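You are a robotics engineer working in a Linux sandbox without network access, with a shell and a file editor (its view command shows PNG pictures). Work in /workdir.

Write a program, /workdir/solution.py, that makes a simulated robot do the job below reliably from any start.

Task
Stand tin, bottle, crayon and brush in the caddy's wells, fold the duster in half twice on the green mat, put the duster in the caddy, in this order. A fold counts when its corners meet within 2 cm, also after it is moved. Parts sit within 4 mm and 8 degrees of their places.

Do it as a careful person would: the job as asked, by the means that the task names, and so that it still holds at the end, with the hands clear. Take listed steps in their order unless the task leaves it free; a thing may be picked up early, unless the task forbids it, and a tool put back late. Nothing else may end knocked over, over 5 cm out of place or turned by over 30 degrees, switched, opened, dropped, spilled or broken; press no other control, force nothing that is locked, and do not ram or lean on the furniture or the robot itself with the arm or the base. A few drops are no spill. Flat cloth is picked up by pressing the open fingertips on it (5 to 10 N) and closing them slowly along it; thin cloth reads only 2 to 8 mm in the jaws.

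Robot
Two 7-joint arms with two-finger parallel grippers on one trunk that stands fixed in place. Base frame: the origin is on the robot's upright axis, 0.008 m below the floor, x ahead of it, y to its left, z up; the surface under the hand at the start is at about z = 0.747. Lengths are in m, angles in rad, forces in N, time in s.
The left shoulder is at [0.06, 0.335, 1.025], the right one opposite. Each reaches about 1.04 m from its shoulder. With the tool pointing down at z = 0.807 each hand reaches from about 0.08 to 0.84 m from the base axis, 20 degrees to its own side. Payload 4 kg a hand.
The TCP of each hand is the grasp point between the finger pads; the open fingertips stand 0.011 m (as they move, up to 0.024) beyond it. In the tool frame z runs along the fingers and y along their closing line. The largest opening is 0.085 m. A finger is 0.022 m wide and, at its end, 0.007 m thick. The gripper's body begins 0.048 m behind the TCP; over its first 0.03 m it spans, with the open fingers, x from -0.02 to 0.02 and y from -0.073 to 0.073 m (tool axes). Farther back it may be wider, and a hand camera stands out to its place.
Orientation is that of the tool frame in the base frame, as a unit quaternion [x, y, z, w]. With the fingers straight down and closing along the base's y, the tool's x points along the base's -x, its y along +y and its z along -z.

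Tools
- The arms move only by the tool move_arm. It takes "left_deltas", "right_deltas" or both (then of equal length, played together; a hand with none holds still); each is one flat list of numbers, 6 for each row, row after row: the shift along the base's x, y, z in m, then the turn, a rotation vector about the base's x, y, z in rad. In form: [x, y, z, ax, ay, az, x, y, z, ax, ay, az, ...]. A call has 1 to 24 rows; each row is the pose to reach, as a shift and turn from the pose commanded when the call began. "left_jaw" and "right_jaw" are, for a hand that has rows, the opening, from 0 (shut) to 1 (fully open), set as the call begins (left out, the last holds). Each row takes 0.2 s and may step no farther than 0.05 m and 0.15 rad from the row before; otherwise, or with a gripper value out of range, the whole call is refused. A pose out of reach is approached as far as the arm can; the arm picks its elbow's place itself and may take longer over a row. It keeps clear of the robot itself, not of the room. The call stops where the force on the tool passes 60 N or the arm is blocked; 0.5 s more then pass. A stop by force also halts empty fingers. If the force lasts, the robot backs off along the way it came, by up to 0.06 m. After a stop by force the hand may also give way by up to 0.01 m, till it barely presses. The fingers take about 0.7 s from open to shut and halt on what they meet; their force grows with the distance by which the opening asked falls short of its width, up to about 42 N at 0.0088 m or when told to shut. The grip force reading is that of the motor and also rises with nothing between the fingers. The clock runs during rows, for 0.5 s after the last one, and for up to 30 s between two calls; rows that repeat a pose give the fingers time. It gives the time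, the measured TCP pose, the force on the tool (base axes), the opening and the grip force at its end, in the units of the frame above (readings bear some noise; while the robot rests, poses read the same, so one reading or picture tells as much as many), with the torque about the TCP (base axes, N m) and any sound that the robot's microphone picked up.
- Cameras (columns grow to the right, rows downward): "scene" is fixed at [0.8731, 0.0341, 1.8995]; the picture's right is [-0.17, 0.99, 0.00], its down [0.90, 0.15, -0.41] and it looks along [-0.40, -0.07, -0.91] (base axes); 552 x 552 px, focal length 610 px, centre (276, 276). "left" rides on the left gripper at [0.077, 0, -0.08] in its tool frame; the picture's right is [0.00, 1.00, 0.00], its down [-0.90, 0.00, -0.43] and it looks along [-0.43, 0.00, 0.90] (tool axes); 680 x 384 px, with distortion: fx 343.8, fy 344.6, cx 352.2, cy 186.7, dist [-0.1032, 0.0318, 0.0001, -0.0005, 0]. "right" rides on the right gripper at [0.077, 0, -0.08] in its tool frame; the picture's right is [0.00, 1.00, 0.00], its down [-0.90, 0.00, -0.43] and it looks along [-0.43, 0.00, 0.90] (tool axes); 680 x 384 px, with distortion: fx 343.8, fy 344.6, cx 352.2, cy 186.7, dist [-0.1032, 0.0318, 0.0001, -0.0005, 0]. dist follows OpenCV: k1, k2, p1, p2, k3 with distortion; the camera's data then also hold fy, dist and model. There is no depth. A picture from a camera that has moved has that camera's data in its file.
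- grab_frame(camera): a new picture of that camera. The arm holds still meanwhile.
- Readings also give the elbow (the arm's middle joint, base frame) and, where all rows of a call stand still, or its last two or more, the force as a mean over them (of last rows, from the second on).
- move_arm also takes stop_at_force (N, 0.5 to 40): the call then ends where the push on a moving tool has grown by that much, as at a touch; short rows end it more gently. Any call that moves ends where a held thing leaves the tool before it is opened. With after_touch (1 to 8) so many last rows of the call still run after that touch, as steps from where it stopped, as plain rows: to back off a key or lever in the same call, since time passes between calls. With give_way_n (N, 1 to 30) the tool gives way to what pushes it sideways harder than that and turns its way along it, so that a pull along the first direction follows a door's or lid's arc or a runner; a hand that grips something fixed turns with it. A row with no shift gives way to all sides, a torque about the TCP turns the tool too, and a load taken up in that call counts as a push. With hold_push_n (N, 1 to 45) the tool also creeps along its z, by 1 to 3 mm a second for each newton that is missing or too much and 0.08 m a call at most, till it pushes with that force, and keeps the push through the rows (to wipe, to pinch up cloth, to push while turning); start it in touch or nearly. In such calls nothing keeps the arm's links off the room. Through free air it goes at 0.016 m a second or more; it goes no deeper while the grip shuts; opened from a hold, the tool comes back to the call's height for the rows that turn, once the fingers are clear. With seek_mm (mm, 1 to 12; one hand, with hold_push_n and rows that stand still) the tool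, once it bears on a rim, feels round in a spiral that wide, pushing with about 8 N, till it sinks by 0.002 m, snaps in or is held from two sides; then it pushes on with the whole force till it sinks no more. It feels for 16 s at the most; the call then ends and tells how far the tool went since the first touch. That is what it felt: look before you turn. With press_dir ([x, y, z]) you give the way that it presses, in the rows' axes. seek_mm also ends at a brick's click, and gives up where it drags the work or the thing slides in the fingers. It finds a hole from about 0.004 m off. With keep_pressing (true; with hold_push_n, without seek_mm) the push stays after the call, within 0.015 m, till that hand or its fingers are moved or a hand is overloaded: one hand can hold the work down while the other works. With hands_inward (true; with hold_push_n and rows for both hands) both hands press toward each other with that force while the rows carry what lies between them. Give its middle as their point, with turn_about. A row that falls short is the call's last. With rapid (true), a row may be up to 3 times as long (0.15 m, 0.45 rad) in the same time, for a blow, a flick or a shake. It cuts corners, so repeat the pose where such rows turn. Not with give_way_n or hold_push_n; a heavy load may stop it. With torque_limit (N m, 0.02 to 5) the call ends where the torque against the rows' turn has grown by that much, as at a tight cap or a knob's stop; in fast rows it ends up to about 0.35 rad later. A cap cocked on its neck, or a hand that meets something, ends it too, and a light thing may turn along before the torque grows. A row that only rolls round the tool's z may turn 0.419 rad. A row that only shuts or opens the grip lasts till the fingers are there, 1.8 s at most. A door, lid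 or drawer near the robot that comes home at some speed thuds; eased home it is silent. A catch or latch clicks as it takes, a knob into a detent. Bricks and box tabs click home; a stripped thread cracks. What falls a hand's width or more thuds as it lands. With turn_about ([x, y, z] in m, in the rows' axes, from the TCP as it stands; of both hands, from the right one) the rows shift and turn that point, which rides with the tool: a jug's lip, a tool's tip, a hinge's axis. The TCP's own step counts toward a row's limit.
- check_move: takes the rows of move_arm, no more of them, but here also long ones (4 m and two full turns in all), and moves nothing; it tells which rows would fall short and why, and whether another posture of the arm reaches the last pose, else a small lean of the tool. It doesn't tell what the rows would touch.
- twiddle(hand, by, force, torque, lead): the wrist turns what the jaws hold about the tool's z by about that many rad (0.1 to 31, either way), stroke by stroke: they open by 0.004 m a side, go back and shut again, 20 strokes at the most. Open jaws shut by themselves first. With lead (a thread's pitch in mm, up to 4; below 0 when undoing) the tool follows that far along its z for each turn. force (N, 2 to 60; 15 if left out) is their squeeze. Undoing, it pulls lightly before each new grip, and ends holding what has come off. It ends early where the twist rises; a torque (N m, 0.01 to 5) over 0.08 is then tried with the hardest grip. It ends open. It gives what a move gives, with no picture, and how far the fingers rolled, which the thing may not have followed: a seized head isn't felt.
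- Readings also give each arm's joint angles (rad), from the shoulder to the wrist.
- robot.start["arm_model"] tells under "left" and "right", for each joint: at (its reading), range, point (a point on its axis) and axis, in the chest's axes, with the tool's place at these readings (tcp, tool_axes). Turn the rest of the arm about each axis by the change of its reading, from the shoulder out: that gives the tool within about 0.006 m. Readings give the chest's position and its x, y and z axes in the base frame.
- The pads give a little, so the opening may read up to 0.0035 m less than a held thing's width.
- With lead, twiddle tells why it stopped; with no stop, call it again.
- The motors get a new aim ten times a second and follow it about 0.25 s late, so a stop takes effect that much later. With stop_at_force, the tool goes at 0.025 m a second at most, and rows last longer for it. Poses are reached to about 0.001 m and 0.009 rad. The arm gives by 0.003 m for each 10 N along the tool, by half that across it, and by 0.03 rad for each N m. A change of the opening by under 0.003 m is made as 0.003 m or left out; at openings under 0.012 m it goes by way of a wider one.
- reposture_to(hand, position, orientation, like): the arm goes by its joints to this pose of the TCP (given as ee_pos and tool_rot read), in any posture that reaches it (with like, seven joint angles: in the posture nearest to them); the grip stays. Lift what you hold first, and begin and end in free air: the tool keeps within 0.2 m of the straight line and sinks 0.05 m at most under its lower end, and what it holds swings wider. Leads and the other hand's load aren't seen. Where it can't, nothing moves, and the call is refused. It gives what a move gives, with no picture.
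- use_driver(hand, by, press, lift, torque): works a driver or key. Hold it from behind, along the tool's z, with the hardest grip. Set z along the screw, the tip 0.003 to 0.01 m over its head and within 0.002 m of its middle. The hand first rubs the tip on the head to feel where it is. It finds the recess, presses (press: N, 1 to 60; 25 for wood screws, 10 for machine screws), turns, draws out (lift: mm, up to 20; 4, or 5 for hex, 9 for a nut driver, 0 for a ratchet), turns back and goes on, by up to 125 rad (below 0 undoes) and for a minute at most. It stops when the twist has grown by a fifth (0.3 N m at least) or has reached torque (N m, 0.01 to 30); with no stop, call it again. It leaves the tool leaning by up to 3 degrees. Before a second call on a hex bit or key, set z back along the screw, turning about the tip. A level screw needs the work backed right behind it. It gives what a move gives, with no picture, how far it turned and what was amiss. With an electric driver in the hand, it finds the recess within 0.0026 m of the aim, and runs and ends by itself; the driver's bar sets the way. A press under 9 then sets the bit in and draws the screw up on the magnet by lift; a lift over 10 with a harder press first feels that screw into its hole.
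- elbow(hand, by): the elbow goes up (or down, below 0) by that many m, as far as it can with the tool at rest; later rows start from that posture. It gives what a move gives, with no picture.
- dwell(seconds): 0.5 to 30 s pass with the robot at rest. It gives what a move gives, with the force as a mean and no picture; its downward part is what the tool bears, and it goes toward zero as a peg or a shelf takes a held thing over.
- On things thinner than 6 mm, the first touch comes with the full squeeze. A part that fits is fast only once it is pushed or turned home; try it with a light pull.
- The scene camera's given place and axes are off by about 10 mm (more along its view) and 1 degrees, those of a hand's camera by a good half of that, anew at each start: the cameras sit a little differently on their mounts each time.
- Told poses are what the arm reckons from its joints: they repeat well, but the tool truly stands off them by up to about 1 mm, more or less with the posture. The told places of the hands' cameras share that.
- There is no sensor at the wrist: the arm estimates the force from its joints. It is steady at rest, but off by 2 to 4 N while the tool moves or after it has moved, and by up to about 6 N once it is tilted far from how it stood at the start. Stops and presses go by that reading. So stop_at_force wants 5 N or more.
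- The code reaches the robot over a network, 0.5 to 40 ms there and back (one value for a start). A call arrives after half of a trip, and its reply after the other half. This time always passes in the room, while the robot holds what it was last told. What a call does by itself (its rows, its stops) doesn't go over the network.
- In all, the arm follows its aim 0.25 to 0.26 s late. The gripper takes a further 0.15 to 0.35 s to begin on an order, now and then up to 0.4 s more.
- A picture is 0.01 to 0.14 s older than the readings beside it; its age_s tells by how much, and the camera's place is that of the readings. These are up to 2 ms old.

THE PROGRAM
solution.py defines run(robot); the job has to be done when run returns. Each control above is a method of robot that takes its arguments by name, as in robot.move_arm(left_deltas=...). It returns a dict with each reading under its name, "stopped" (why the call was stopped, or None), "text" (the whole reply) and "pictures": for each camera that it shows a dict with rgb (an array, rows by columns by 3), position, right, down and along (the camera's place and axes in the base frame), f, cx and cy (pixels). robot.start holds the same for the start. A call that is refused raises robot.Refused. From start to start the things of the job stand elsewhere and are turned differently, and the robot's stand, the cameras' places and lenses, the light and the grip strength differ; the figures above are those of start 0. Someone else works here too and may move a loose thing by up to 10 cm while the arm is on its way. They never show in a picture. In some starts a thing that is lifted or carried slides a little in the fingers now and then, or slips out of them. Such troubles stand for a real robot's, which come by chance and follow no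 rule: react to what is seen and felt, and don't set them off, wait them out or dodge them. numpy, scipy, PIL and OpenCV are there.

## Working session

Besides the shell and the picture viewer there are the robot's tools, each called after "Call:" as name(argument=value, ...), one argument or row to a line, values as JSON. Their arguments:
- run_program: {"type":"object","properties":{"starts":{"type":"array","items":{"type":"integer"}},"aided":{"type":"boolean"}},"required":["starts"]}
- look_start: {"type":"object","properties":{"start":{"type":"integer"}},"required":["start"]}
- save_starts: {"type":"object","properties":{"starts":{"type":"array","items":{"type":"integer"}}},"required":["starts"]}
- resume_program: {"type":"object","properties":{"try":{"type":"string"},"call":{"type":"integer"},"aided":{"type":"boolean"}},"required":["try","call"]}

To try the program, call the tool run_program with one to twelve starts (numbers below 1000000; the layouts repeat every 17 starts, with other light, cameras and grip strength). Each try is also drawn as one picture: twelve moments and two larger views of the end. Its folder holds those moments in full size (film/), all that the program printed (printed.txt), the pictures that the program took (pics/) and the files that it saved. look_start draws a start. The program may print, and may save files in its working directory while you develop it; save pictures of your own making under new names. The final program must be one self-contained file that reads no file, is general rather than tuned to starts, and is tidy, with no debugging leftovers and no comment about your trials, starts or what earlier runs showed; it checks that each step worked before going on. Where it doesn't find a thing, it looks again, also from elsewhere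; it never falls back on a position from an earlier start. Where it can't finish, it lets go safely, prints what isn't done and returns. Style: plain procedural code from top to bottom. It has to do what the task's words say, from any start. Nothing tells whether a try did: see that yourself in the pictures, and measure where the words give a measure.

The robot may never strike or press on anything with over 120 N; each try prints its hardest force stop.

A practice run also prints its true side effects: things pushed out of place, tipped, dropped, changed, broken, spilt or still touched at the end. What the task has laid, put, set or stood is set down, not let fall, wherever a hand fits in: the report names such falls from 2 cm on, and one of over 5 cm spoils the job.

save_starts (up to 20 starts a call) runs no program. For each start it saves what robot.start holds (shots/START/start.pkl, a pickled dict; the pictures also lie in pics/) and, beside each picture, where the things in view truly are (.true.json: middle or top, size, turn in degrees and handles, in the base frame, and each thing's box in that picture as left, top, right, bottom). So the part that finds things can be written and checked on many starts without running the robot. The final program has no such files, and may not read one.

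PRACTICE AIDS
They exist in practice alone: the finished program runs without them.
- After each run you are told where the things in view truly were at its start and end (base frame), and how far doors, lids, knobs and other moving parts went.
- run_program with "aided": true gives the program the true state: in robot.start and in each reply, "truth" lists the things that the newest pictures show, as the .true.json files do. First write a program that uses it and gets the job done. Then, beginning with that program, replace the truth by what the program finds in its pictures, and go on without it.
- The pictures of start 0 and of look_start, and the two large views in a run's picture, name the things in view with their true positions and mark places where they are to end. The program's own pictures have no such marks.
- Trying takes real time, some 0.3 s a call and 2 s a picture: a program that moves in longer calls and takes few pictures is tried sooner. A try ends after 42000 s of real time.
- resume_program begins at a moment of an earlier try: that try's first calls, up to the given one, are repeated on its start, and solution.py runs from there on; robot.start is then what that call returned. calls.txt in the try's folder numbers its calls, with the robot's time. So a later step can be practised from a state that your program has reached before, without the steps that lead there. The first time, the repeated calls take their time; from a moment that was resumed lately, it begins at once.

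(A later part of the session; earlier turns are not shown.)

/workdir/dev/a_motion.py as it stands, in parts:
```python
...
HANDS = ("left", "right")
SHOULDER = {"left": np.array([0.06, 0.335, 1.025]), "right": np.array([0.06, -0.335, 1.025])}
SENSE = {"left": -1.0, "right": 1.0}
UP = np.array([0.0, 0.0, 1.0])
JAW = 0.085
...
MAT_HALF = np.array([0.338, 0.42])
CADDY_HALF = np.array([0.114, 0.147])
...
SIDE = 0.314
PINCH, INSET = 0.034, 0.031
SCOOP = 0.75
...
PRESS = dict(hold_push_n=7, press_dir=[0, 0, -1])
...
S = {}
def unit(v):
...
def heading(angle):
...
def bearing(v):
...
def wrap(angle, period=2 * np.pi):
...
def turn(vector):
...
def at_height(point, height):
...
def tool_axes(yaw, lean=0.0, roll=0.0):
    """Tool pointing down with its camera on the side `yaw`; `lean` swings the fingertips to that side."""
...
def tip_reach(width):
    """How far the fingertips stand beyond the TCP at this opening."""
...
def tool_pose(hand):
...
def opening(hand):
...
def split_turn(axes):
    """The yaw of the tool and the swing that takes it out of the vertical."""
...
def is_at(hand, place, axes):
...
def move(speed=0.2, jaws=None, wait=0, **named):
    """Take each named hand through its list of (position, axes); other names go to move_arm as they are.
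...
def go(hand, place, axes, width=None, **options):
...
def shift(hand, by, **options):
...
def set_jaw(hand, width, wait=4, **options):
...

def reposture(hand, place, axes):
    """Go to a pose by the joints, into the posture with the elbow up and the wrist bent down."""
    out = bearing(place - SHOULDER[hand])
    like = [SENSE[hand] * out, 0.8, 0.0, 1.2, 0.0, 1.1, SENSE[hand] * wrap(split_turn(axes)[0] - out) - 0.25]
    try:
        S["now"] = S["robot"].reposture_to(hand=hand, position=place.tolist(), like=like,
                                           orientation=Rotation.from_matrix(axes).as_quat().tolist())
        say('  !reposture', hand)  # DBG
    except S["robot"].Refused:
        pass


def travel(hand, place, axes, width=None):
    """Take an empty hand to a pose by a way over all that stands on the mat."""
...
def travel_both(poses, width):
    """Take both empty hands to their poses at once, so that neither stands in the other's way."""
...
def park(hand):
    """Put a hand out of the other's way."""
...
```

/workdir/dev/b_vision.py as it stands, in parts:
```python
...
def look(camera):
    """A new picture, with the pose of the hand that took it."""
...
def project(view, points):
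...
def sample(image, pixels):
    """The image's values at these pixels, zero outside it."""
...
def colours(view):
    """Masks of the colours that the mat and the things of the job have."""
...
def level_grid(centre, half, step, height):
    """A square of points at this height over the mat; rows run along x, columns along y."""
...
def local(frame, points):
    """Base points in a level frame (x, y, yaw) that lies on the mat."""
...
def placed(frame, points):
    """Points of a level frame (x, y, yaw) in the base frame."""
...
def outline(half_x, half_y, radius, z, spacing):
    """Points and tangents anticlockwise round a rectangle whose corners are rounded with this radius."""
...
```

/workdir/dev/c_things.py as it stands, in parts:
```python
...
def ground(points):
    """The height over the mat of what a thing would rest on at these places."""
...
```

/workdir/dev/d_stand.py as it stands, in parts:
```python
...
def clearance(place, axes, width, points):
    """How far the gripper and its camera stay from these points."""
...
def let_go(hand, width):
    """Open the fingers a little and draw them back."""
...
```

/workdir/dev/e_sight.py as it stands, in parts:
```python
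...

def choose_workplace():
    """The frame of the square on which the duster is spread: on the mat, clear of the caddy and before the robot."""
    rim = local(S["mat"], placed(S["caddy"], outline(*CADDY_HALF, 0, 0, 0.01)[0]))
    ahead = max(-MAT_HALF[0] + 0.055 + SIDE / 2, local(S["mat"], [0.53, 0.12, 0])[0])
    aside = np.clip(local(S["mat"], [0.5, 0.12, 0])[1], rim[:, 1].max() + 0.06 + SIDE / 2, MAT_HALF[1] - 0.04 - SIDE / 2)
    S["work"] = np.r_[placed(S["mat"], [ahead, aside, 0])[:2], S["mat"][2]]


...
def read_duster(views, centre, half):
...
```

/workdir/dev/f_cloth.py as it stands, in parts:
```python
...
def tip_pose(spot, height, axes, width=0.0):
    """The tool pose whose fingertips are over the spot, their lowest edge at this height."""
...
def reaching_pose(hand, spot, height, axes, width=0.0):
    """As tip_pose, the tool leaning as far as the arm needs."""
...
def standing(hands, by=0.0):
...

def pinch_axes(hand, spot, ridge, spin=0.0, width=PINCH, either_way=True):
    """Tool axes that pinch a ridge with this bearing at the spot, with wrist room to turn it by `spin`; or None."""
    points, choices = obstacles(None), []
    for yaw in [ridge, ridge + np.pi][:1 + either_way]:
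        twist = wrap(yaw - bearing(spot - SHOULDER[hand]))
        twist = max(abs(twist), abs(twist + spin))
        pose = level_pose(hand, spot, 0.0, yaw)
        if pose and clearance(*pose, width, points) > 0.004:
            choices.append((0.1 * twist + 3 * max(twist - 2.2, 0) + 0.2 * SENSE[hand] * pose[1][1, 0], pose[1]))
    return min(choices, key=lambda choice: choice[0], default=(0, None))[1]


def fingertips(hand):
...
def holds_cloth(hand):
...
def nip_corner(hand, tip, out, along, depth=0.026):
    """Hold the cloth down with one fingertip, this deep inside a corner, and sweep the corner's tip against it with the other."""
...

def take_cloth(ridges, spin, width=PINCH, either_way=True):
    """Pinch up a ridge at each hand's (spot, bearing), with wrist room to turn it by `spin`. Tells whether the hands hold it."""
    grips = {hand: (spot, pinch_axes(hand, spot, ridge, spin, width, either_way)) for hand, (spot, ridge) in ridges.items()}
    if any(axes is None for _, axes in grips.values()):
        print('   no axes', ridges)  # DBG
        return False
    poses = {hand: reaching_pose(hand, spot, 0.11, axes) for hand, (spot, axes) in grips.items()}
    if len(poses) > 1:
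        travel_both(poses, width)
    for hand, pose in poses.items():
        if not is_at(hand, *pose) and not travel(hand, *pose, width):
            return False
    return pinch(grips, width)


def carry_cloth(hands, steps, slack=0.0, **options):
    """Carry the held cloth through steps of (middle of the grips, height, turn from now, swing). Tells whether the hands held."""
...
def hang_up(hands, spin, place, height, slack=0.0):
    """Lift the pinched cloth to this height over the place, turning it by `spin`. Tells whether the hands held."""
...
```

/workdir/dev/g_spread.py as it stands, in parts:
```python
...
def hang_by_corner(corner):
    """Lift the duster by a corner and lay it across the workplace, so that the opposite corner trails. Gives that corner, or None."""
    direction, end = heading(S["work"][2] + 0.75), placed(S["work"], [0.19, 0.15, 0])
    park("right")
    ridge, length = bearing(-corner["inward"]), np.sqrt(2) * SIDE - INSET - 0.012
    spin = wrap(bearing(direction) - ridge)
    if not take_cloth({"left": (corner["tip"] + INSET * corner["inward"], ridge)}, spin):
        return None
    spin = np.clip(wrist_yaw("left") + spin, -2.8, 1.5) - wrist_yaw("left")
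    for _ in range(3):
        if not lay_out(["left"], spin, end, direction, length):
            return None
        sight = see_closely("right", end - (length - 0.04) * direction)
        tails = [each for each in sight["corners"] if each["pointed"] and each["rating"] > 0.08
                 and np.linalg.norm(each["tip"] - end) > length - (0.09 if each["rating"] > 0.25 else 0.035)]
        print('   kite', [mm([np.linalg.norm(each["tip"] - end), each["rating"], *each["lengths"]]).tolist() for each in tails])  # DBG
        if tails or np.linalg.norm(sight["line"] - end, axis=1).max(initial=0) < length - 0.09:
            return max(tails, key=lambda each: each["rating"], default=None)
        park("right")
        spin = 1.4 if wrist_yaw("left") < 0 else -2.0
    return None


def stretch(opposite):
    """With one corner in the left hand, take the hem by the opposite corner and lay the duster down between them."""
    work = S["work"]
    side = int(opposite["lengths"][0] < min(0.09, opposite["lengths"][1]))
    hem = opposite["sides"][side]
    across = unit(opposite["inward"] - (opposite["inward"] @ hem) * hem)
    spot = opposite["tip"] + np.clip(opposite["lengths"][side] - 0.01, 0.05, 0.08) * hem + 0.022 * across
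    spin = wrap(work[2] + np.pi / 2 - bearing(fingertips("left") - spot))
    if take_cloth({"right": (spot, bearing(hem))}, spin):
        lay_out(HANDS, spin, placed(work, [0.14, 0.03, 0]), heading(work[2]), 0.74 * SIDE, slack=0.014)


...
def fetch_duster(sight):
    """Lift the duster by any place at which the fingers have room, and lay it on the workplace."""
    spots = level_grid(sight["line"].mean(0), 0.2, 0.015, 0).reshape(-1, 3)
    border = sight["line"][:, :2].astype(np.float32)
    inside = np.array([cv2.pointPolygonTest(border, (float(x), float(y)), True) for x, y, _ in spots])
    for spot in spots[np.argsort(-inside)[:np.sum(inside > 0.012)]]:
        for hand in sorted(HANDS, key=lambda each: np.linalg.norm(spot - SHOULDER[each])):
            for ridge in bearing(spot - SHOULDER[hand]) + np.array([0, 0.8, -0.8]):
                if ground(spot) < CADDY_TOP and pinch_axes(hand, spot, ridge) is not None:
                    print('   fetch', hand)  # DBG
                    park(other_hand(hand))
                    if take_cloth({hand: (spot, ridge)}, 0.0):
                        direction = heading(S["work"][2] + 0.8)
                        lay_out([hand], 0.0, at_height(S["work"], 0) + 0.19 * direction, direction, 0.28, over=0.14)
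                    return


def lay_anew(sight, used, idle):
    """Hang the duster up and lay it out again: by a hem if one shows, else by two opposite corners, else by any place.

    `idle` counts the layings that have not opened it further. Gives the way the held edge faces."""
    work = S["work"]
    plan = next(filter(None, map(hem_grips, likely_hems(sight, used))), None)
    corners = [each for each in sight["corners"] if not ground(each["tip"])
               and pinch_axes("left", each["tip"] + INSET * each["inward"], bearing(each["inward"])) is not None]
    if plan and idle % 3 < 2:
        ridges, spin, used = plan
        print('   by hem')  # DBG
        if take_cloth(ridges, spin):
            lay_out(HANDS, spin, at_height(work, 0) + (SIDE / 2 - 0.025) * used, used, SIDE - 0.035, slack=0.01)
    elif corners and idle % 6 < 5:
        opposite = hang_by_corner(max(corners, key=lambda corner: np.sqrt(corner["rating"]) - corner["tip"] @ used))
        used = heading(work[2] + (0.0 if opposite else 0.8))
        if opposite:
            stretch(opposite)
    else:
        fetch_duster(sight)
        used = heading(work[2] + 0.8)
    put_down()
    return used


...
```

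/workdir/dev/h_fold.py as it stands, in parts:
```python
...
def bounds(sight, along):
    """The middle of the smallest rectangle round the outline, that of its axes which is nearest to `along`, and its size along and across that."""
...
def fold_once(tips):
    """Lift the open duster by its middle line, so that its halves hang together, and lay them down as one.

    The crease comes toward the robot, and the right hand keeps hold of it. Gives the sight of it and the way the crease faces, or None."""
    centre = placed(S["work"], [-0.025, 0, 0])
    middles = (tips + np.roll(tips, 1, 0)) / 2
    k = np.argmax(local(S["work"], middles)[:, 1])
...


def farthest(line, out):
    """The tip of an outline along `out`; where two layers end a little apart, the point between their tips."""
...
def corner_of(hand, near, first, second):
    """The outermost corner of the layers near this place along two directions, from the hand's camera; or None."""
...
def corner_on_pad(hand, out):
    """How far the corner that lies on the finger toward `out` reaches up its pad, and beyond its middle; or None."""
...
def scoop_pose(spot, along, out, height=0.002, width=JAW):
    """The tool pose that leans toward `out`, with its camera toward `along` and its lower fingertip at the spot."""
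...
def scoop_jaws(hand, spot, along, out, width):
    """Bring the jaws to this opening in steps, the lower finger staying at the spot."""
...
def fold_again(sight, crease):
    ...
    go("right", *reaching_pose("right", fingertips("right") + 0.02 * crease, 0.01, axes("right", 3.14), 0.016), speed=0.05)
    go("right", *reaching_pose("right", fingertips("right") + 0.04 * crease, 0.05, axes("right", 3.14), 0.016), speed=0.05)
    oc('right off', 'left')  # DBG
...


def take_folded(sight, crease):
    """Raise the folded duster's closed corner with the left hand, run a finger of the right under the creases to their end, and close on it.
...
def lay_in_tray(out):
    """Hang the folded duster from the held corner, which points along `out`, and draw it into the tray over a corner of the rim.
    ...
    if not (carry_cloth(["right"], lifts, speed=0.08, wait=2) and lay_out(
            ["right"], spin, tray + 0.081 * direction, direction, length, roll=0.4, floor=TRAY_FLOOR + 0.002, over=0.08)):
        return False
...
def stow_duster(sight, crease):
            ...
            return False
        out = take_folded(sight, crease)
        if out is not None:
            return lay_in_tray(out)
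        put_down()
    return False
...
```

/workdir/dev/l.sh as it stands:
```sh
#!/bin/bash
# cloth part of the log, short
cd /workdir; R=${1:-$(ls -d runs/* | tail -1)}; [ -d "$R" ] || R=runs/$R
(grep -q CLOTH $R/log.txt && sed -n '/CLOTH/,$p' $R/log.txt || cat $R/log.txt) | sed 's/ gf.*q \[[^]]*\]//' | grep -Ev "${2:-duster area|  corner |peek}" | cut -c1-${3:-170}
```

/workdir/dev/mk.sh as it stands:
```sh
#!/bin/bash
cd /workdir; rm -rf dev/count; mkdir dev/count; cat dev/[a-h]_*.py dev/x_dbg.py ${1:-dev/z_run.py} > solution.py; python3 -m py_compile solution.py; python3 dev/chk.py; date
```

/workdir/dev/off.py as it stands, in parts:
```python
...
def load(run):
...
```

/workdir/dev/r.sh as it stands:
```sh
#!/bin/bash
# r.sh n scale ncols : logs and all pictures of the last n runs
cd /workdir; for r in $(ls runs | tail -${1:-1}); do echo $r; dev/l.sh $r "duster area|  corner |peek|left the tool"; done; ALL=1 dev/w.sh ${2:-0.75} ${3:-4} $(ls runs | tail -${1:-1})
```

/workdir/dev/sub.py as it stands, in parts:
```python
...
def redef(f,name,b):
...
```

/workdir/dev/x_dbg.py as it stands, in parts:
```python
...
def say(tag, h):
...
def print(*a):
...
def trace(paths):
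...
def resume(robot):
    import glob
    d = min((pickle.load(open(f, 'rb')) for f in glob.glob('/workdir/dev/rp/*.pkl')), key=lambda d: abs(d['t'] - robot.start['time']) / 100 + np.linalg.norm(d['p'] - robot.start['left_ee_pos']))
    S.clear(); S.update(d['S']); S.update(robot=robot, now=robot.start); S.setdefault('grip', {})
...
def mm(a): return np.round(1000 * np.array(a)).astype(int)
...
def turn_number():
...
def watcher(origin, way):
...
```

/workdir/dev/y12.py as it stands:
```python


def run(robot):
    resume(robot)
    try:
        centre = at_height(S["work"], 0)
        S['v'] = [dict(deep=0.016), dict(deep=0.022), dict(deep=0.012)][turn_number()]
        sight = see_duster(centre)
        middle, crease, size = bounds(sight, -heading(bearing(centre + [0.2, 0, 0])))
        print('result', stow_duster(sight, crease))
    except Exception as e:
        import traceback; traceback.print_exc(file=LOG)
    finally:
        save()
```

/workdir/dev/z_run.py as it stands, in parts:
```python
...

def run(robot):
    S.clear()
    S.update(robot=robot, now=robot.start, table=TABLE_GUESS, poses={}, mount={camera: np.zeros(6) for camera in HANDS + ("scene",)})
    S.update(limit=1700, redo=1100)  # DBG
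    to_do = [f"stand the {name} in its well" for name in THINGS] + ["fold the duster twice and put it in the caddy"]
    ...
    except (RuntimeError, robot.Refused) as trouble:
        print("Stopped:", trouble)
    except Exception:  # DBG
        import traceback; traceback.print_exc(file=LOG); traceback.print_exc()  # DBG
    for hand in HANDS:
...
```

```bash
cd /workdir; cat > /tmp/p.py <<'P'
import sys; sys.path.insert(0,'/workdir/dev'); from sub import *
redef('a_motion.py','reposture','''
def reposture(hand, place, axes, like=None):
    """Go to a pose by the joints, into the posture nearest to `like`, else into that with the elbow up and the wrist bent down."""
    out = bearing(place - SHOULDER[hand])
    like = like or [SENSE[hand] * out, 0.8, 0.0, 1.2, 0.0, 1.1, SENSE[hand] * wrap(split_turn(axes)[0] - out) - 0.25]
    try:
        S["now"] = S["robot"].reposture_to(hand=hand, position=place.tolist(), like=like,
                                           orientation=Rotation.from_matrix(axes).as_quat().tolist())
        say('  !reposture', hand); trace([hand])  # DBG
    except S["robot"].Refused:
        print('  !reposture refused', sys.exc_info()[1])  # DBG
        pass
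''')
redef('e_sight.py','choose_workplace','''
def workplace(near):
    """The frame of a square as large as the duster that lies on the mat, clear of the caddy and close to this place."""
    rim = local(S["mat"], placed(S["caddy"], outline(*CADDY_HALF, 0, 0, 0.01)[0]))
    ahead, aside, _ = local(S["mat"], near)
    ahead = max(ahead, -MAT_HALF[0] + 0.055 + SIDE / 2)
    aside = np.clip(aside, rim[:, 1].max() + 0.06 + SIDE / 2, MAT_HALF[1] - 0.04 - SIDE / 2)
    return np.r_[placed(S["mat"], [ahead, aside, 0])[:2], S["mat"][2]]
''')
sub('h_fold.py','    choose_workplace()\n','    S["work"] = workplace([0.53, 0.12, 0])\n')
sub('h_fold.py','''    centre = placed(S["work"], [-0.025, 0, 0])
''','''    aside = workplace([0.56, 0.19, 0])[1]
    centre = at_height(workplace([0.48 + 0.45 * aside, aside, 0]), 0)
''')
redef('f_cloth.py','pinch','''
def pinch(grips):
    """Press the open fingertips down at each hand's (spot, axes), close them along the cloth and lift a little.

    A hand that comes up empty tries again with a wider opening. Tells whether all hold the cloth."""
    empty = grips
    for width in PINCH + 0.006 * np.arange(3):
        for height, speed in ((0.03, 0.15), (0.0045, 0.05)):
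            if not move(speed=speed, jaws=dict.fromkeys(empty, width),
                        **{hand: [tip_pose(spot, height + 2 * ground(spot), axes, width)] for hand, (spot, axes) in empty.items()}):
                return False
        places = {hand: tool_pose(hand)[0] for hand in empty}
        for step in [width] + list(np.arange(width - 0.008, 0.012, -0.008)) + [0.0]:
            move(wait=5 if step in (width, 0.0) else 1, jaws=dict.fromkeys(empty, step), **dict(PRESS, hold_push_n=10),
                 **{hand: [(np.r_[places[hand][:2], tool_pose(hand)[0][2]], grips[hand][1])] for hand in empty})
        move(speed=0.05, wait=1, **standing(empty, 0.018 * UP))
        print('   pinched', mm(width), {hand: (grips[hand][0][:2].round(3).tolist(), opening(hand)) for hand in empty})  # DBG
        empty = {hand: grip for hand, grip in grips.items() if not holds_cloth(hand)}
        if not empty:
            return True
    return False
''')
sub('f_cloth.py','def pinch_axes(hand, spot, ridge, spin=0.0, width=PINCH, either_way=True):','def pinch_axes(hand, spot, ridge, spin=0.0, either_way=True):')
sub('f_cloth.py','clearance(*pose, width, points) > 0.004','clearance(*pose, PINCH + 0.012, points) > 0.003')
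redef('f_cloth.py','take_cloth','''
def take_cloth(ridges, spin, either_way=True):
    """Pinch up a ridge at each hand's (spot, bearing), with wrist room to turn it by `spin`. Tells whether the hands hold it."""
    grips = {hand: (spot, pinch_axes(hand, spot, ridge, spin, either_way)) for hand, (spot, ridge) in ridges.items()}
    if any(axes is None for _, axes in grips.values()):
        print('   no axes', ridges)  # DBG
        return False
    poses = {hand: reaching_pose(hand, spot, 0.11, axes) for hand, (spot, axes) in grips.items()}
    if len(poses) > 1:
        travel_both(poses, PINCH)
    for hand, pose in poses.items():
        if not is_at(hand, *pose) and not travel(hand, *pose, PINCH):
            return False
    return pinch(grips)
''')
redef('f_cloth.py','lay_out','''
def lay_out(hands, spin, end, direction, length, doubt=0.02, roll=0.0, floor=0.0, slack=0.0, over=0.0):
    """Lift the pinched cloth `over` higher than it needs to hang free, turn it by `spin`, and draw it down along `direction`.

    It hangs by `length`, or by up to `doubt` less. The middle of the grips comes down at `end`, with the fingertips
    pointing back by `roll`. Tells whether they held."""
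    touch, low = length + 0.05 + doubt / 2, length + 0.02 - doubt
    drops = [(end - back * direction, floor + height, 0.0, rolled * roll * np.cross(UP, direction)) for back, height, rolled in (
        (touch + 0.02, length + 0.025, 0), (touch, length + 0.005, 0), (low, low - 0.02, 0),
        (low / 2, low / 2, 0.5), (0.015, 0.025, 0.9), (0, 0.01, 1))]
    return hang_up(hands, spin, drops[0][0], drops[0][1] + over, slack) and carry_cloth(hands, drops, speed=0.1, wait=1)
''')
sub('g_spread.py','heading(S["work"][2] + 0.75), placed(S["work"], [0.19, 0.15, 0])','heading(S["work"][2] + 0.7), placed(S["work"], [0.22, 0.16, 0])')
sub('g_spread.py','lay_out(["left"], spin, end, direction, length)','lay_out(["left"], spin, end, direction, length, doubt=0.08, over=0.04)')
sub('g_spread.py','0.74 * SIDE, slack=0.014)','0.74 * SIDE, doubt=0.06, slack=0.014, over=0.06)')
sub('g_spread.py','''            lay_out(HANDS, spin, at_height(work, 0) + (SIDE / 2 - 0.025) * used, used, SIDE - 0.035, slack=0.01)''',
'''            lay_out(HANDS, spin, placed(work, [0.028, 0, 0]) + 0.16 * used, used, SIDE - 0.03, doubt=0.08, slack=0.01, over=0.06)''')
sub('g_spread.py','direction, 0.28, over=0.14)','direction, 0.28, doubt=0.06, over=0.14)')
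sub('h_fold.py','fingertips("right") + 0.04 * crease, 0.05,','fingertips("right") + 0.03 * crease + 0.02 * way, 0.05,')
redef('h_fold.py','take_folded','''
def slip_under(closed, corner, crease):
    """Raise the folded duster's closed corner with the left hand, and run a finger of the right under the creases toward their other end.

    Tells whether the finger got there."""
    way = np.cross(UP, crease)
    back, out, slant = unit(crease - way), unit(crease + way), (turn(0.15 * UP) @ way, turn(0.15 * UP) @ crease)
    oc = S['oc']  # DBG
    park("left")
    waiting = corner - 0.06 * way + 0.07 * crease
    reposture("right", *scoop_pose(waiting, *slant, 0.13), like=[0.9, 0.6, 0.0, 2.0, -1.0, -0.5, -1.4])
    if not (go("right", *scoop_pose(waiting, *slant, 0.08), JAW) and nip_corner("left", closed, back, -out)):
        return False
    oc('nipped', 'left')  # DBG
    held, axes = closed - 0.005 * crease, turn(0.65 * np.cross(way, UP)) @ tool_axes(bearing(-out) - 0.15)
    go("left", *reaching_pose("left", held, 0.07, axes), speed=0.05, wait=1)
    oc('raised', 'right', 0.12)  # DBG
    line = read_duster([look("right")], corner, 0.12)["line"]
    if not (len(line) and holds_cloth("left")):
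        return False
    corner = farthest(line, out)
    edge = heading(bearing(corner - held))
    spot = held + 0.05 * edge - 0.014 * crease
    if not move(speed=0.07, wait=1, right=[scoop_pose(spot + step, *slant, height) for step, height in (
            (0.06 * crease + 0.03 * way, 0.02), (0.05 * crease, 0.002), (0.0, 0.002))]):
        return False
    oc('under', 'right', 0.1)  # DBG
    if not (holds_cloth("left") and go("right", *scoop_pose(corner - 0.055 * edge - 0.018 * crease, *slant), speed=0.05)):
        return False
    go("left", *reaching_pose("left", held + 0.022 * back, 0.008, axes), speed=0.05)
    set_jaw("left", 0.016)
    shift("left", -0.04 * way + 0.03 * UP, speed=0.06)
    park("left")
    return True


def take_folded(sight, crease):
    """Close the right hand on all layers of the folded duster at the open end of its creases. Gives the way that this corner points, or None."""
    way = np.cross(UP, crease)
    out = unit(crease + way)
    along, corner = np.cross(UP, out), farthest(sight["line"], out)
    oc = S['oc'] = watcher(farthest(sight["line"], along), way)  # DBG
    corner = corner_of("right", fingertips("right") + 0.05 * out, way, crease) if slip_under(farthest(sight["line"], -along), corner, crease) else None
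    if corner is None:
        return None
    spot = corner - 0.014 * out + 0.007 * along
    move(speed=0.04, wait=1, right=[scoop_pose(spot - 0.012 * way, unit(way + 0.3 * along), unit(crease + 0.3 * out)), scoop_pose(spot, along, out)])
    print('on pad', mm(corner_on_pad("right", out) or 0)); oc('traced', 'right')  # DBG
    scoop_jaws("right", spot, along, out, 0.0)
    oc('closed', 'right')  # DBG
    if not (holds_cloth("right") and carry_cloth(["right"], [(spot - 0.025 * out, 0.045, 0.0, 0.5 * along)], speed=0.06, wait=1)):
        return None
    view = look("right")
    left_lying = sample(colours(view)["cloth"], project(view, level_grid(spot - 0.004 * out, 0.008, 0.002, 0.001))).mean()
    oc('lifted %.2f' % left_lying, 'right', 0.1)  # DBG
    if left_lying > 0.3:
        go("right", *scoop_pose(spot, along, out, 0.006, 0.0), speed=0.06)
        return None
    return out
''')
sub('z_run.py','''    S.update(limit=1700, redo=1100)  # DBG''','''    S.update(limit=1300, redo=900, v=dict(press=turn_number() % 2 == 0)); print('V', S['v'])  # DBG''')
sub('z_run.py','''def run(robot):''','''def give_up():
    """Lower what the hands still hold till it bears, and let go of it."""
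    for hand in HANDS:
        if 0.0012 < opening(hand) < 0.06:
            shift(hand, min(S["table"] + 0.01 - fingertips(hand)[2], 0) * UP, stop_at_force=6)
            let_go(hand, opening(hand))


def run(robot):''')
sub('z_run.py','''        print("Stopped:", trouble)
''','''        print("Stopped:", trouble)
        give_up()
''')
P
python3 /tmp/p.py; dev/mk.sh; grep -n "def local" -A8 dev/b_vision.py; grep -n "def placed" -A6 dev/b_vision.py; grep -n "def ground" -A6 dev/b_vision.py
```

```text
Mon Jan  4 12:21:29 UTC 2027
117:def local(frame, points):
118-    """Base points in a level frame (x, y, yaw) that lies on the mat."""
119-    return (np.asarray(points) - at_height(frame, 0)) @ turn([0, 0, frame[2]])
120-
121-
122-def placed(frame, points):
123-    """Points of a level frame (x, y, yaw) in the base frame."""
124-    return at_height(frame, 0) + np.asarray(points, float) @ turn([0, 0, frame[2]]).T
125-
122:def placed(frame, points):
123-    """Points of a level frame (x, y, yaw) in the base frame."""
124-    return at_height(frame, 0) + np.asarray(points, float) @ turn([0, 0, frame[2]]).T
125-
126-
127-def find_edges(image, pixels, normals, reach, falling=False):
128-    """The clearest colour step within `reach` pixels along each normal, and its size."""
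```

```bash
cd /workdir; cat > /tmp/p.py <<'P'
import sys; sys.path.insert(0,'/workdir/dev'); from sub import *
sub('h_fold.py','''    corner = corner_of("right", fingertips("right") + 0.05 * out, way, crease) if slip_under(farthest(sight["line"], -along), corner, crease) else None
''','''    if not slip_under(farthest(sight["line"], -along), corner, crease):
        shift("right", 0.04 * way + 0.01 * crease + 0.003 * UP, speed=0.08)
        return None
    corner = corner_of("right", fingertips("right") + 0.08 * out, way, crease)
''')
P
python3 /tmp/p.py; dev/mk.sh dev/y12.py; ls dev/rp
```

```text
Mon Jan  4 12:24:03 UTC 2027
031_start12_45.pkl
031_start13_57.pkl
031_start14_60.pkl
031_start14_65.pkl
031_start2_49.pkl
031_start4_49.pkl
034_start2_5.pkl
035_start4_5.pkl
054_start2_4.pkl
070_start2_17.pkl
```

Call:
resume_program(
  try="070_start2",
  call=271,
  aided=true,
)

```text
start 2: the program ran to its end; ended at 576 s after 63 calls; force stops 0; side effects: none; picture: runs/104_start2/film.png
truly, at the start (base frame, m): caddy middle [0.625, -0.274, 0.75], turned -80.0 degrees; wax tin middle [0.49, -0.112, 0.752], turned 163.0 degrees; oil bottle middle [0.617, -0.022, 0.777], turned 168.0 degrees; filler crayon middle [0.589, -0.128, 0.77], turned 173.0 degrees; buffing brush middle [0.561, 0.058, 0.754], turned 101.0 degrees; duster middle [0.52, 0.252, 0.756], its own corners [[0.632, 0.278, 0.738], [0.528, 0.262, 0.738], [0.391, 0.161, 0.738], [0.537, 0.309, 0.74]], 26% lying open; green mat top [0.706, 0.01, 0.737], turned 99.0 degrees; caddy top [0.592, -0.279, 0.742], turned 100.0 degrees; drawer pull middle [0.526, -0.569, 0.758], turned -81.0 degrees; short divider middle [0.719, -0.509, 0.753], turned -81.0 degrees
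truly, at the end (base frame, m): caddy middle [0.625, -0.274, 0.75], turned -80.0 degrees; wax tin middle [0.725, -0.176, 0.764], turned 146.0 degrees; oil bottle middle [0.735, -0.236, 0.789], turned -166.0 degrees; filler crayon middle [0.744, -0.289, 0.782], turned 51.0 degrees; buffing brush middle [0.753, -0.344, 0.766], turned 10.0 degrees; duster middle [0.574, -0.282, 0.745], its own corners [[0.625, -0.196, 0.751], [0.626, -0.199, 0.753], [0.629, -0.188, 0.743], [0.631, -0.187, 0.744]], 27% lying open; green mat top [0.706, 0.01, 0.737], turned 99.0 degrees; caddy top [0.593, -0.28, 0.742], turned 100.0 degrees; short divider middle [0.719, -0.509, 0.753], turned -81.0 degrees; drawer pull middle [0.526, -0.569, 0.758], turned -81.0 degrees; long divider middle [0.604, -0.583, 0.753], turned -81.0 degrees; short divider middle [0.726, -0.551, 0.753], turned -81.0 degrees; drawer side middle [0.732, -0.593, 0.765], turned -81.0 degrees; drawer pull middle [0.535, -0.628, 0.758], turned -81.0 degrees; drawer side middle [0.739, -0.638, 0.765], turned -81.0 degrees
```

```bash
cd /workdir; dev/r.sh 1 0.75 5
```

```text
104_start2
  5 FOLD2 [0.162 0.157] area 0.249 gaps [6, 3, 11, 7, 6, 11] z [7. 8. 1. 1.] [[1, -1, 7], [-6, -2, 8], [3, 0, 1], [2, 3, 1]]
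  5   !reposture 500.5 right [0.424, -0.0025, 0.9092] F [-1.6, 0.7, -0.9] w 0.0849 
  6    nipped [[-1, -1, 6], [-8, -3, 8], [1, 0, 1], [0, 3, 1]] [0.0045, 0.0849]
  7    raised [[-24, -43, 8], [-30, -44, 9], [-21, -36, 1], [-23, -34, 1]] [0.0021, 0.0849]
  9    under [[-24, -43, 8], [-30, -44, 9], [-21, -36, 1], [-23, -34, 1]] [0.0021, 0.0852]
 11 on pad [ 7 13]
 12    traced [[-24, -38, 8], [-30, -39, 9], [-22, -32, 1], [-23, -30, 1]] [0.0852, 0.0852]
 13    closed [[-23, -39, 6], [-25, -42, 8], [-21, -33, 1], [-22, -30, 1]] [0.0852, 0.0021]
 15    lifted 0.00 [[-22, -40, 7], [-25, -43, 9], [-20, -34, 1], [-21, -31, 1]] [0.0852, 0.0021]
 15 LAID 0.0021
 17 STOWED [0.162 0.163] area 0.256 gaps [3, 2, 15, 12, 12, 15] z [14. 16.  6.  7.] 0.105 off [ -9 -15   1] turn 6
 17    own [[0, -4, 14], [2, -6, 16], [-2, 4, 6], [-1, 6, 7]]
 17 result True
```

View /workdir/dev/t.png

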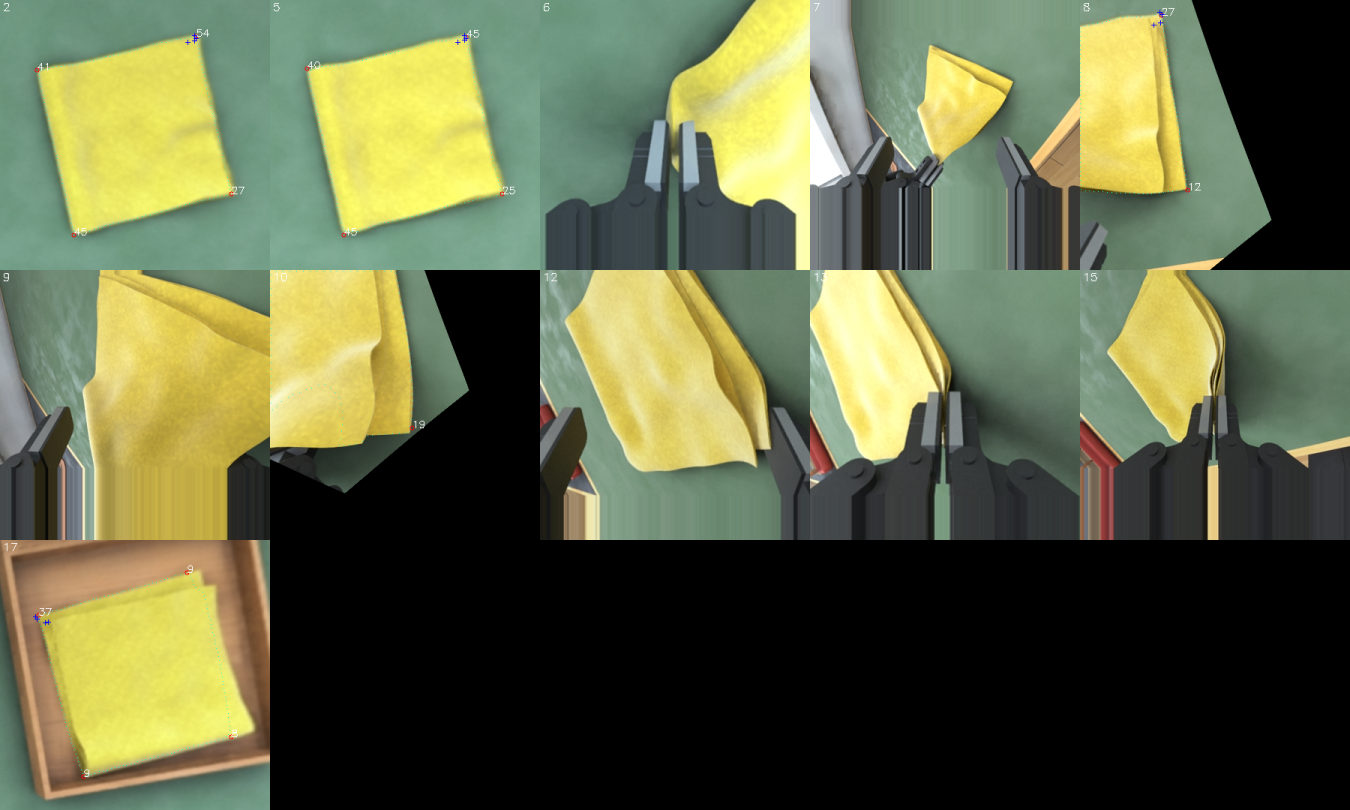

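```bash
cd /workdir; awk '$1>=5 && $1<=15 && $3=="right"' runs/104_start2/moves.txt | cut -c1-150; dev/l.sh 101_start2 | grep -E "pad|traced|under|STOW"; python3 - <<'P'
import pickle,cv2,numpy as np,glob
exec(''.join(open(f).read() for f in sorted(glob.glob('/workdir/dev/[a-h]_*.py'))))
ims=[]
for R,ns in (('104_start2',(9,10)),('100_start2',(6,7))):
    P=pickle.load(open('runs/%s/pics.pkl'%R,'rb'))
    ims+=[P[n]['rgb'] for n in ns]
o=np.vstack([np.hstack(ims[:2]),np.hstack(ims[2:])]);cv2.imwrite('dev/t.png',o[...,::-1])
P
```

```text
5 500.5 right [0.424, -0.0025, 0.9092] [1.2, 0.4, 0.4, 2.3, -1.0, -0.3, -1.1] [-1.6, 0.7, -0.9] 0.0849
5 501.4 right [0.4236, -0.0015, 0.8575] [1.1, 0.5, 0.1, 2.3, -0.8, -0.5, -1.4] [-1.7, -2.1, 1.3] 0.0849
8 521.3 right [0.4814, 0.0562, 0.7803] [1.0, 0.8, 0.1, 2.1, -0.7, -0.5, -1.4] [-1.1, -3.5, -1.4] 0.0852
9 522.3 right [0.4828, 0.0393, 0.7813] [1.0, 0.8, 0.1, 2.1, -0.6, -0.6, -1.4] [-0.9, -1.1, -0.8] 0.0852
10 535.1 right [0.4667, -0.0069, 0.7804] [0.3, 0.8, -0.2, 2.3, 0.4, -0.6, -1.4] [0.5, -2.6, -0.7] 0.0852
12 536.8 right [0.4667, -0.0069, 0.7804] [0.3, 0.8, -0.2, 2.3, 0.4, -0.6, -1.4] [0.6, -2.4, -0.7] 0.0711
12 537.5 right [0.4626, -0.012, 0.7817] [0.3, 0.8, -0.2, 2.3, 0.4, -0.6, -1.4] [0.2, -1.5, -2.1] 0.0711
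12 539.0 right [0.4628, -0.0124, 0.7815] [0.3, 0.8, -0.2, 2.3, 0.4, -0.6, -1.4] [0.6, -1.7, -2.1] 0.0573
12 539.8 right [0.4582, -0.019, 0.7788] [0.3, 0.8, -0.2, 2.3, 0.5, -0.6, -1.4] [1.0, -1.3, -0.7] 0.0573
12 541.3 right [0.4582, -0.0191, 0.7788] [0.3, 0.8, -0.2, 2.3, 0.5, -0.6, -1.4] [1.0, -1.4, -0.7] 0.0432
12 542.0 right [0.4545, -0.0258, 0.777] [0.3, 0.8, -0.2, 2.3, 0.5, -0.7, -1.4] [-0.4, -0.3, 0.5] 0.0432
12 543.5 right [0.4546, -0.0258, 0.777] [0.3, 0.8, -0.2, 2.3, 0.5, -0.7, -1.4] [-0.6, -0.4, 0.5] 0.0279
12 544.3 right [0.4525, -0.0309, 0.7731] [0.2, 0.8, -0.2, 2.3, 0.5, -0.7, -1.4] [0.1, 0.7, 0.4] 0.0279
12 545.8 right [0.452, -0.0307, 0.7726] [0.3, 0.8, -0.2, 2.3, 0.5, -0.7, -1.4] [-0.7, -0.4, -0.6] 0.0141
12 546.5 right [0.4478, -0.0356, 0.768] [0.3, 0.8, -0.2, 2.3, 0.4, -0.7, -1.3] [-0.5, 0.4, 1.3] 0.0141
12 548.5 right [0.4483, -0.0353, 0.7684] [0.2, 0.8, -0.2, 2.3, 0.5, -0.7, -1.3] [-1.8, 0.1, 0.5] 0.0021
12 549.2 right [0.4458, -0.0399, 0.7638] [0.2, 0.9, -0.2, 2.4, 0.5, -0.7, -1.3] [-1.0, 1.3, 2.2] 0.0021
13 551.0 right [0.4634, -0.013, 0.8063] [0.2, 0.7, -0.5, 2.0, 0.4, 0.2, -1.5] [-2.0, -2.2, 0.4] 0.0021
15 555.8 right [0.5201, 0.0787, 1.0553] [0.6, 0.8, -0.5, 0.7, 0.4, 1.7, -1.5] [-0.9, -0.3, 2.1] 0.0021
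15 559.9 right [0.4342, -0.1674, 1.0673] [-0.3, 0.4, -1.0, 1.5, 0.3, 1.4, 0.2] [-0.6, 0.3, 1.1] 0.0021
15 565.3 right [0.6523, -0.3221, 0.7939] [-0.3, 1.3, -0.8, 0.7, 0.5, 1.6, 0.8] [-1.3, 0.5, -0.4] 0.0021
15 566.4 right [0.6658, -0.3316, 0.7791] [-0.3, 1.4, -0.8, 0.5, 0.5, 1.7, 0.8] [-1.8, -0.4, 1.3] 0.0021
15 567.9 right [0.6658, -0.3316, 0.7811] [-0.3, 1.4, -0.8, 0.5, 0.5, 1.7, 0.8] [-1.3, -1.0, 0.2] 0.0159
15 569.7 right [0.6833, -0.3457, 0.8166] [-0.3, 1.3, -0.8, 0.6, 0.5, 1.6, 0.9] [-1.3, -1.0, 0.5] 0.0159
15 570.7 right [0.6839, -0.3457, 0.8715] [-0.3, 1.2, -0.8, 0.5, 0.5, 1.8, 0.9] [-2.8, -0.6, 3.1] 0.0159
15 575.6 right [0.6135, -0.4176, 1.0868] [-0.3, 0.7, -0.4, 0.8, 0.2, 1.7, -1.4] [-2.0, -0.9, 0.1] 0.0852
  6    under [[-11, -35, 6], [-17, -34, 8], [-8, -34, 1], [-10, -30, 1]] [0.0021, 0.0852]
  8 on pad [15 33]
  9    traced [[-5, -27, 6], [-11, -27, 8], [-2, -27, 1], [-3, -24, 1]] [0.0852, 0.0852]
 12 STOWED [0.154 0.161] area 0.239 gaps [9, 1, 15, 8, 8, 15] z [12. 14.  6.  6.] 0.102 off [ 21 -10   9]
```

View /workdir/dev/t.png

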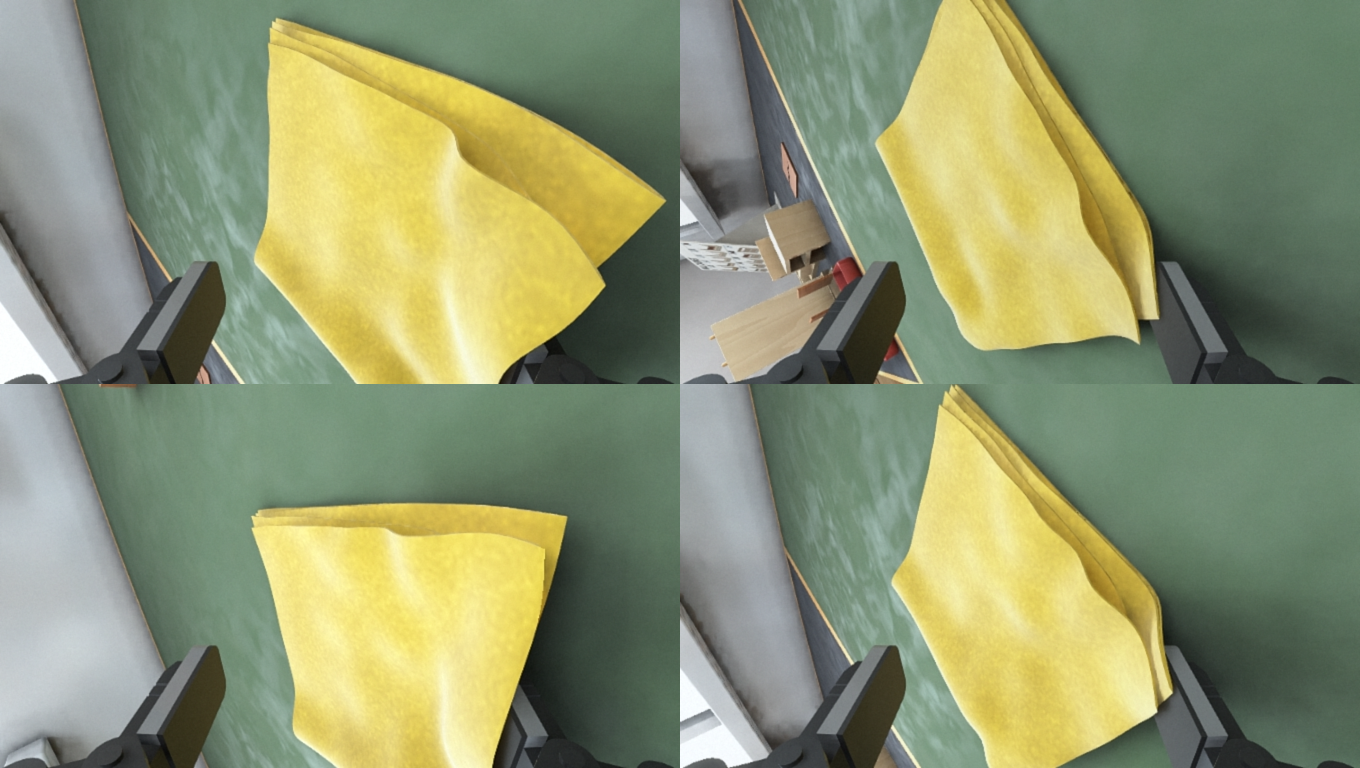

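```bash
cd /workdir; cat > dev/off2.py <<'P'
import pickle,cv2,numpy as np,glob,re,sys
np.set_printoptions(suppress=True,linewidth=200,precision=4)
src=''.join(open(f).read() for f in sorted(glob.glob('/workdir/dev/[a-h]_*.py')))
exec('\n'.join(l for l in src.split('\n') if not l.endswith('# DBG')))
def load(R):
    return pickle.load(open(glob.glob('/workdir/runs/%s*/pics.pkl'%R)[0],'rb'))
def use(p): S.update(p['S']); return p
P
python3 - <<'P'
exec(open('/workdir/dev/off2.py').read())
for R,a,b,c,s in (('104',7,9,10,(3,4)),('100',4,6,7,(0,1)),('101',4,6,7,(0,1))):
    P=load(R); use(P[a]); centre=at_height(S['work'],0)
    sight=read_duster([P[k] for k in s],centre,0.36); _,crease,_=bounds(sight,-heading(0.17)); way=np.cross(UP,crease); out=unit(way+crease); along=np.cross(UP,out)
    c0=farthest(sight['line'],out); c1=farthest(read_duster([P[a]],c0,0.12)['line'],out)
    look=lambda h:P[b]
    c2=corner_of('right',c1,way,crease)
    pl,ax=P[c]['hands']['right'][:2]; sp=pl+tip_reach(JAW)*ax[:,2]+JAW/2*np.cos(SCOOP)*out
    M=np.array([out,along]).T
    print(R,'first',((c1-c0)@M*1000).round(),'second',((c2-c0)@M*1000).round(),'finger',((sp-c0)@M*1000).round())
P
```

```text
104 first [  3. -54.] second [  6. -47.] finger [ -7. -39.]
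100 first [-12. -53.] second [-10. -39.] finger [-30. -29.]
101 first [-12. -53.] second [-11. -39.] finger [-36. -26.]
```

```bash
cd /workdir; cat > /tmp/p.py <<'P'
import sys; sys.path.insert(0,'/workdir/dev'); from sub import *
redef('h_fold.py','slip_under','')
redef('h_fold.py','take_folded','''
def take_folded(sight, crease):
    """Raise the folded duster's closed corner with the left hand, run a finger of the right under the creases to their end, and close on it.

    Tells whether the right hand holds all layers there."""
    way = np.cross(UP, crease)
    out, along, slant = unit(crease + way), unit(way - crease), (turn(0.15 * UP) @ way, turn(0.15 * UP) @ crease)
    closed, corner = farthest(sight["line"], -along), farthest(sight["line"], out)
    oc = watcher(farthest(sight["line"], along), way)  # DBG
    park("left")
    waiting = corner - 0.06 * way + 0.07 * crease
    reposture("right", *scoop_pose(waiting, *slant, 0.13), like=[0.9, 0.6, 0.0, 2.0, -1.0, -0.5, -1.4])
    if not (go("right", *scoop_pose(waiting, *slant, 0.08), JAW) and nip_corner("left", closed, -along, -out)):
        return False
    oc('nipped', 'left')  # DBG
    held, axes = closed - 0.005 * crease, turn(0.65 * np.cross(way, UP)) @ tool_axes(bearing(-out) - 0.15)
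    go("left", *reaching_pose("left", held, 0.07, axes), speed=0.05, wait=1)
    oc('raised', 'right', 0.12)  # DBG
    line = read_duster([look("right")], corner, 0.12)["line"]
    if not (len(line) and holds_cloth("left")):
        return False
    corner = farthest(line, out)
    edge = heading(bearing(corner - held))
    entry, spot = held + 0.05 * edge - 0.014 * crease, corner - 0.016 * out + 0.008 * along
    if not move(speed=0.06, right=[scoop_pose(place, *slant, height) for place, height in (
            (entry + 0.06 * crease + 0.03 * way, 0.02), (entry + 0.05 * crease, 0.002), (entry, 0.002), (entry, 0.002),
            (corner - 0.045 * edge - 0.018 * crease, 0.002))]):
        shift("right", 0.04 * way + 0.01 * crease + 0.003 * UP, speed=0.08)
        return False
    go("left", *reaching_pose("left", held - 0.026 * along, 0.008, axes), speed=0.05)
    oc('under', 'right', 0.1)  # DBG
    move(speed=0.04, wait=1, right=[scoop_pose(spot - 0.012 * way, *slant), scoop_pose(spot, along, out)])
    print('on pad', mm(corner_on_pad("right", out) or 0)); oc('traced', 'right')  # DBG
    scoop_jaws("right", spot, along, out, 0.0)
    set_jaw("left", 0.016)
    shift("left", -0.04 * way + 0.03 * UP, speed=0.06)
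    park("left")
    if not (holds_cloth("right") and carry_cloth(["right"], [(spot - 0.025 * out, 0.045, 0.0, 0.5 * along)], speed=0.06, wait=1)):
        return False
    view = look("right")
    left_lying = sample(colours(view)["cloth"], project(view, level_grid(spot - 0.004 * out, 0.008, 0.002, 0.001))).mean()
    oc('lifted %.2f' % left_lying, 'right', 0.1)  # DBG
    if left_lying > 0.3:
        go("right", *scoop_pose(spot, along, out, 0.006, 0.0), speed=0.06)
    return left_lying <= 0.3
''')
sub('h_fold.py','''        out = take_folded(sight, crease)
        if out is not None:
            return lay_in_tray(out)
''','''        if take_folded(sight, crease):
            return lay_in_tray(unit(crease + np.cross(UP, crease)))
''')
sub('h_fold.py','tray + 0.081 * direction, direction','tray + 0.086 * direction + 0.01 * np.cross(UP, direction), direction')
P
python3 /tmp/p.py; dev/mk.sh
```

```text
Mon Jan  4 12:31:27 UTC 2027
```

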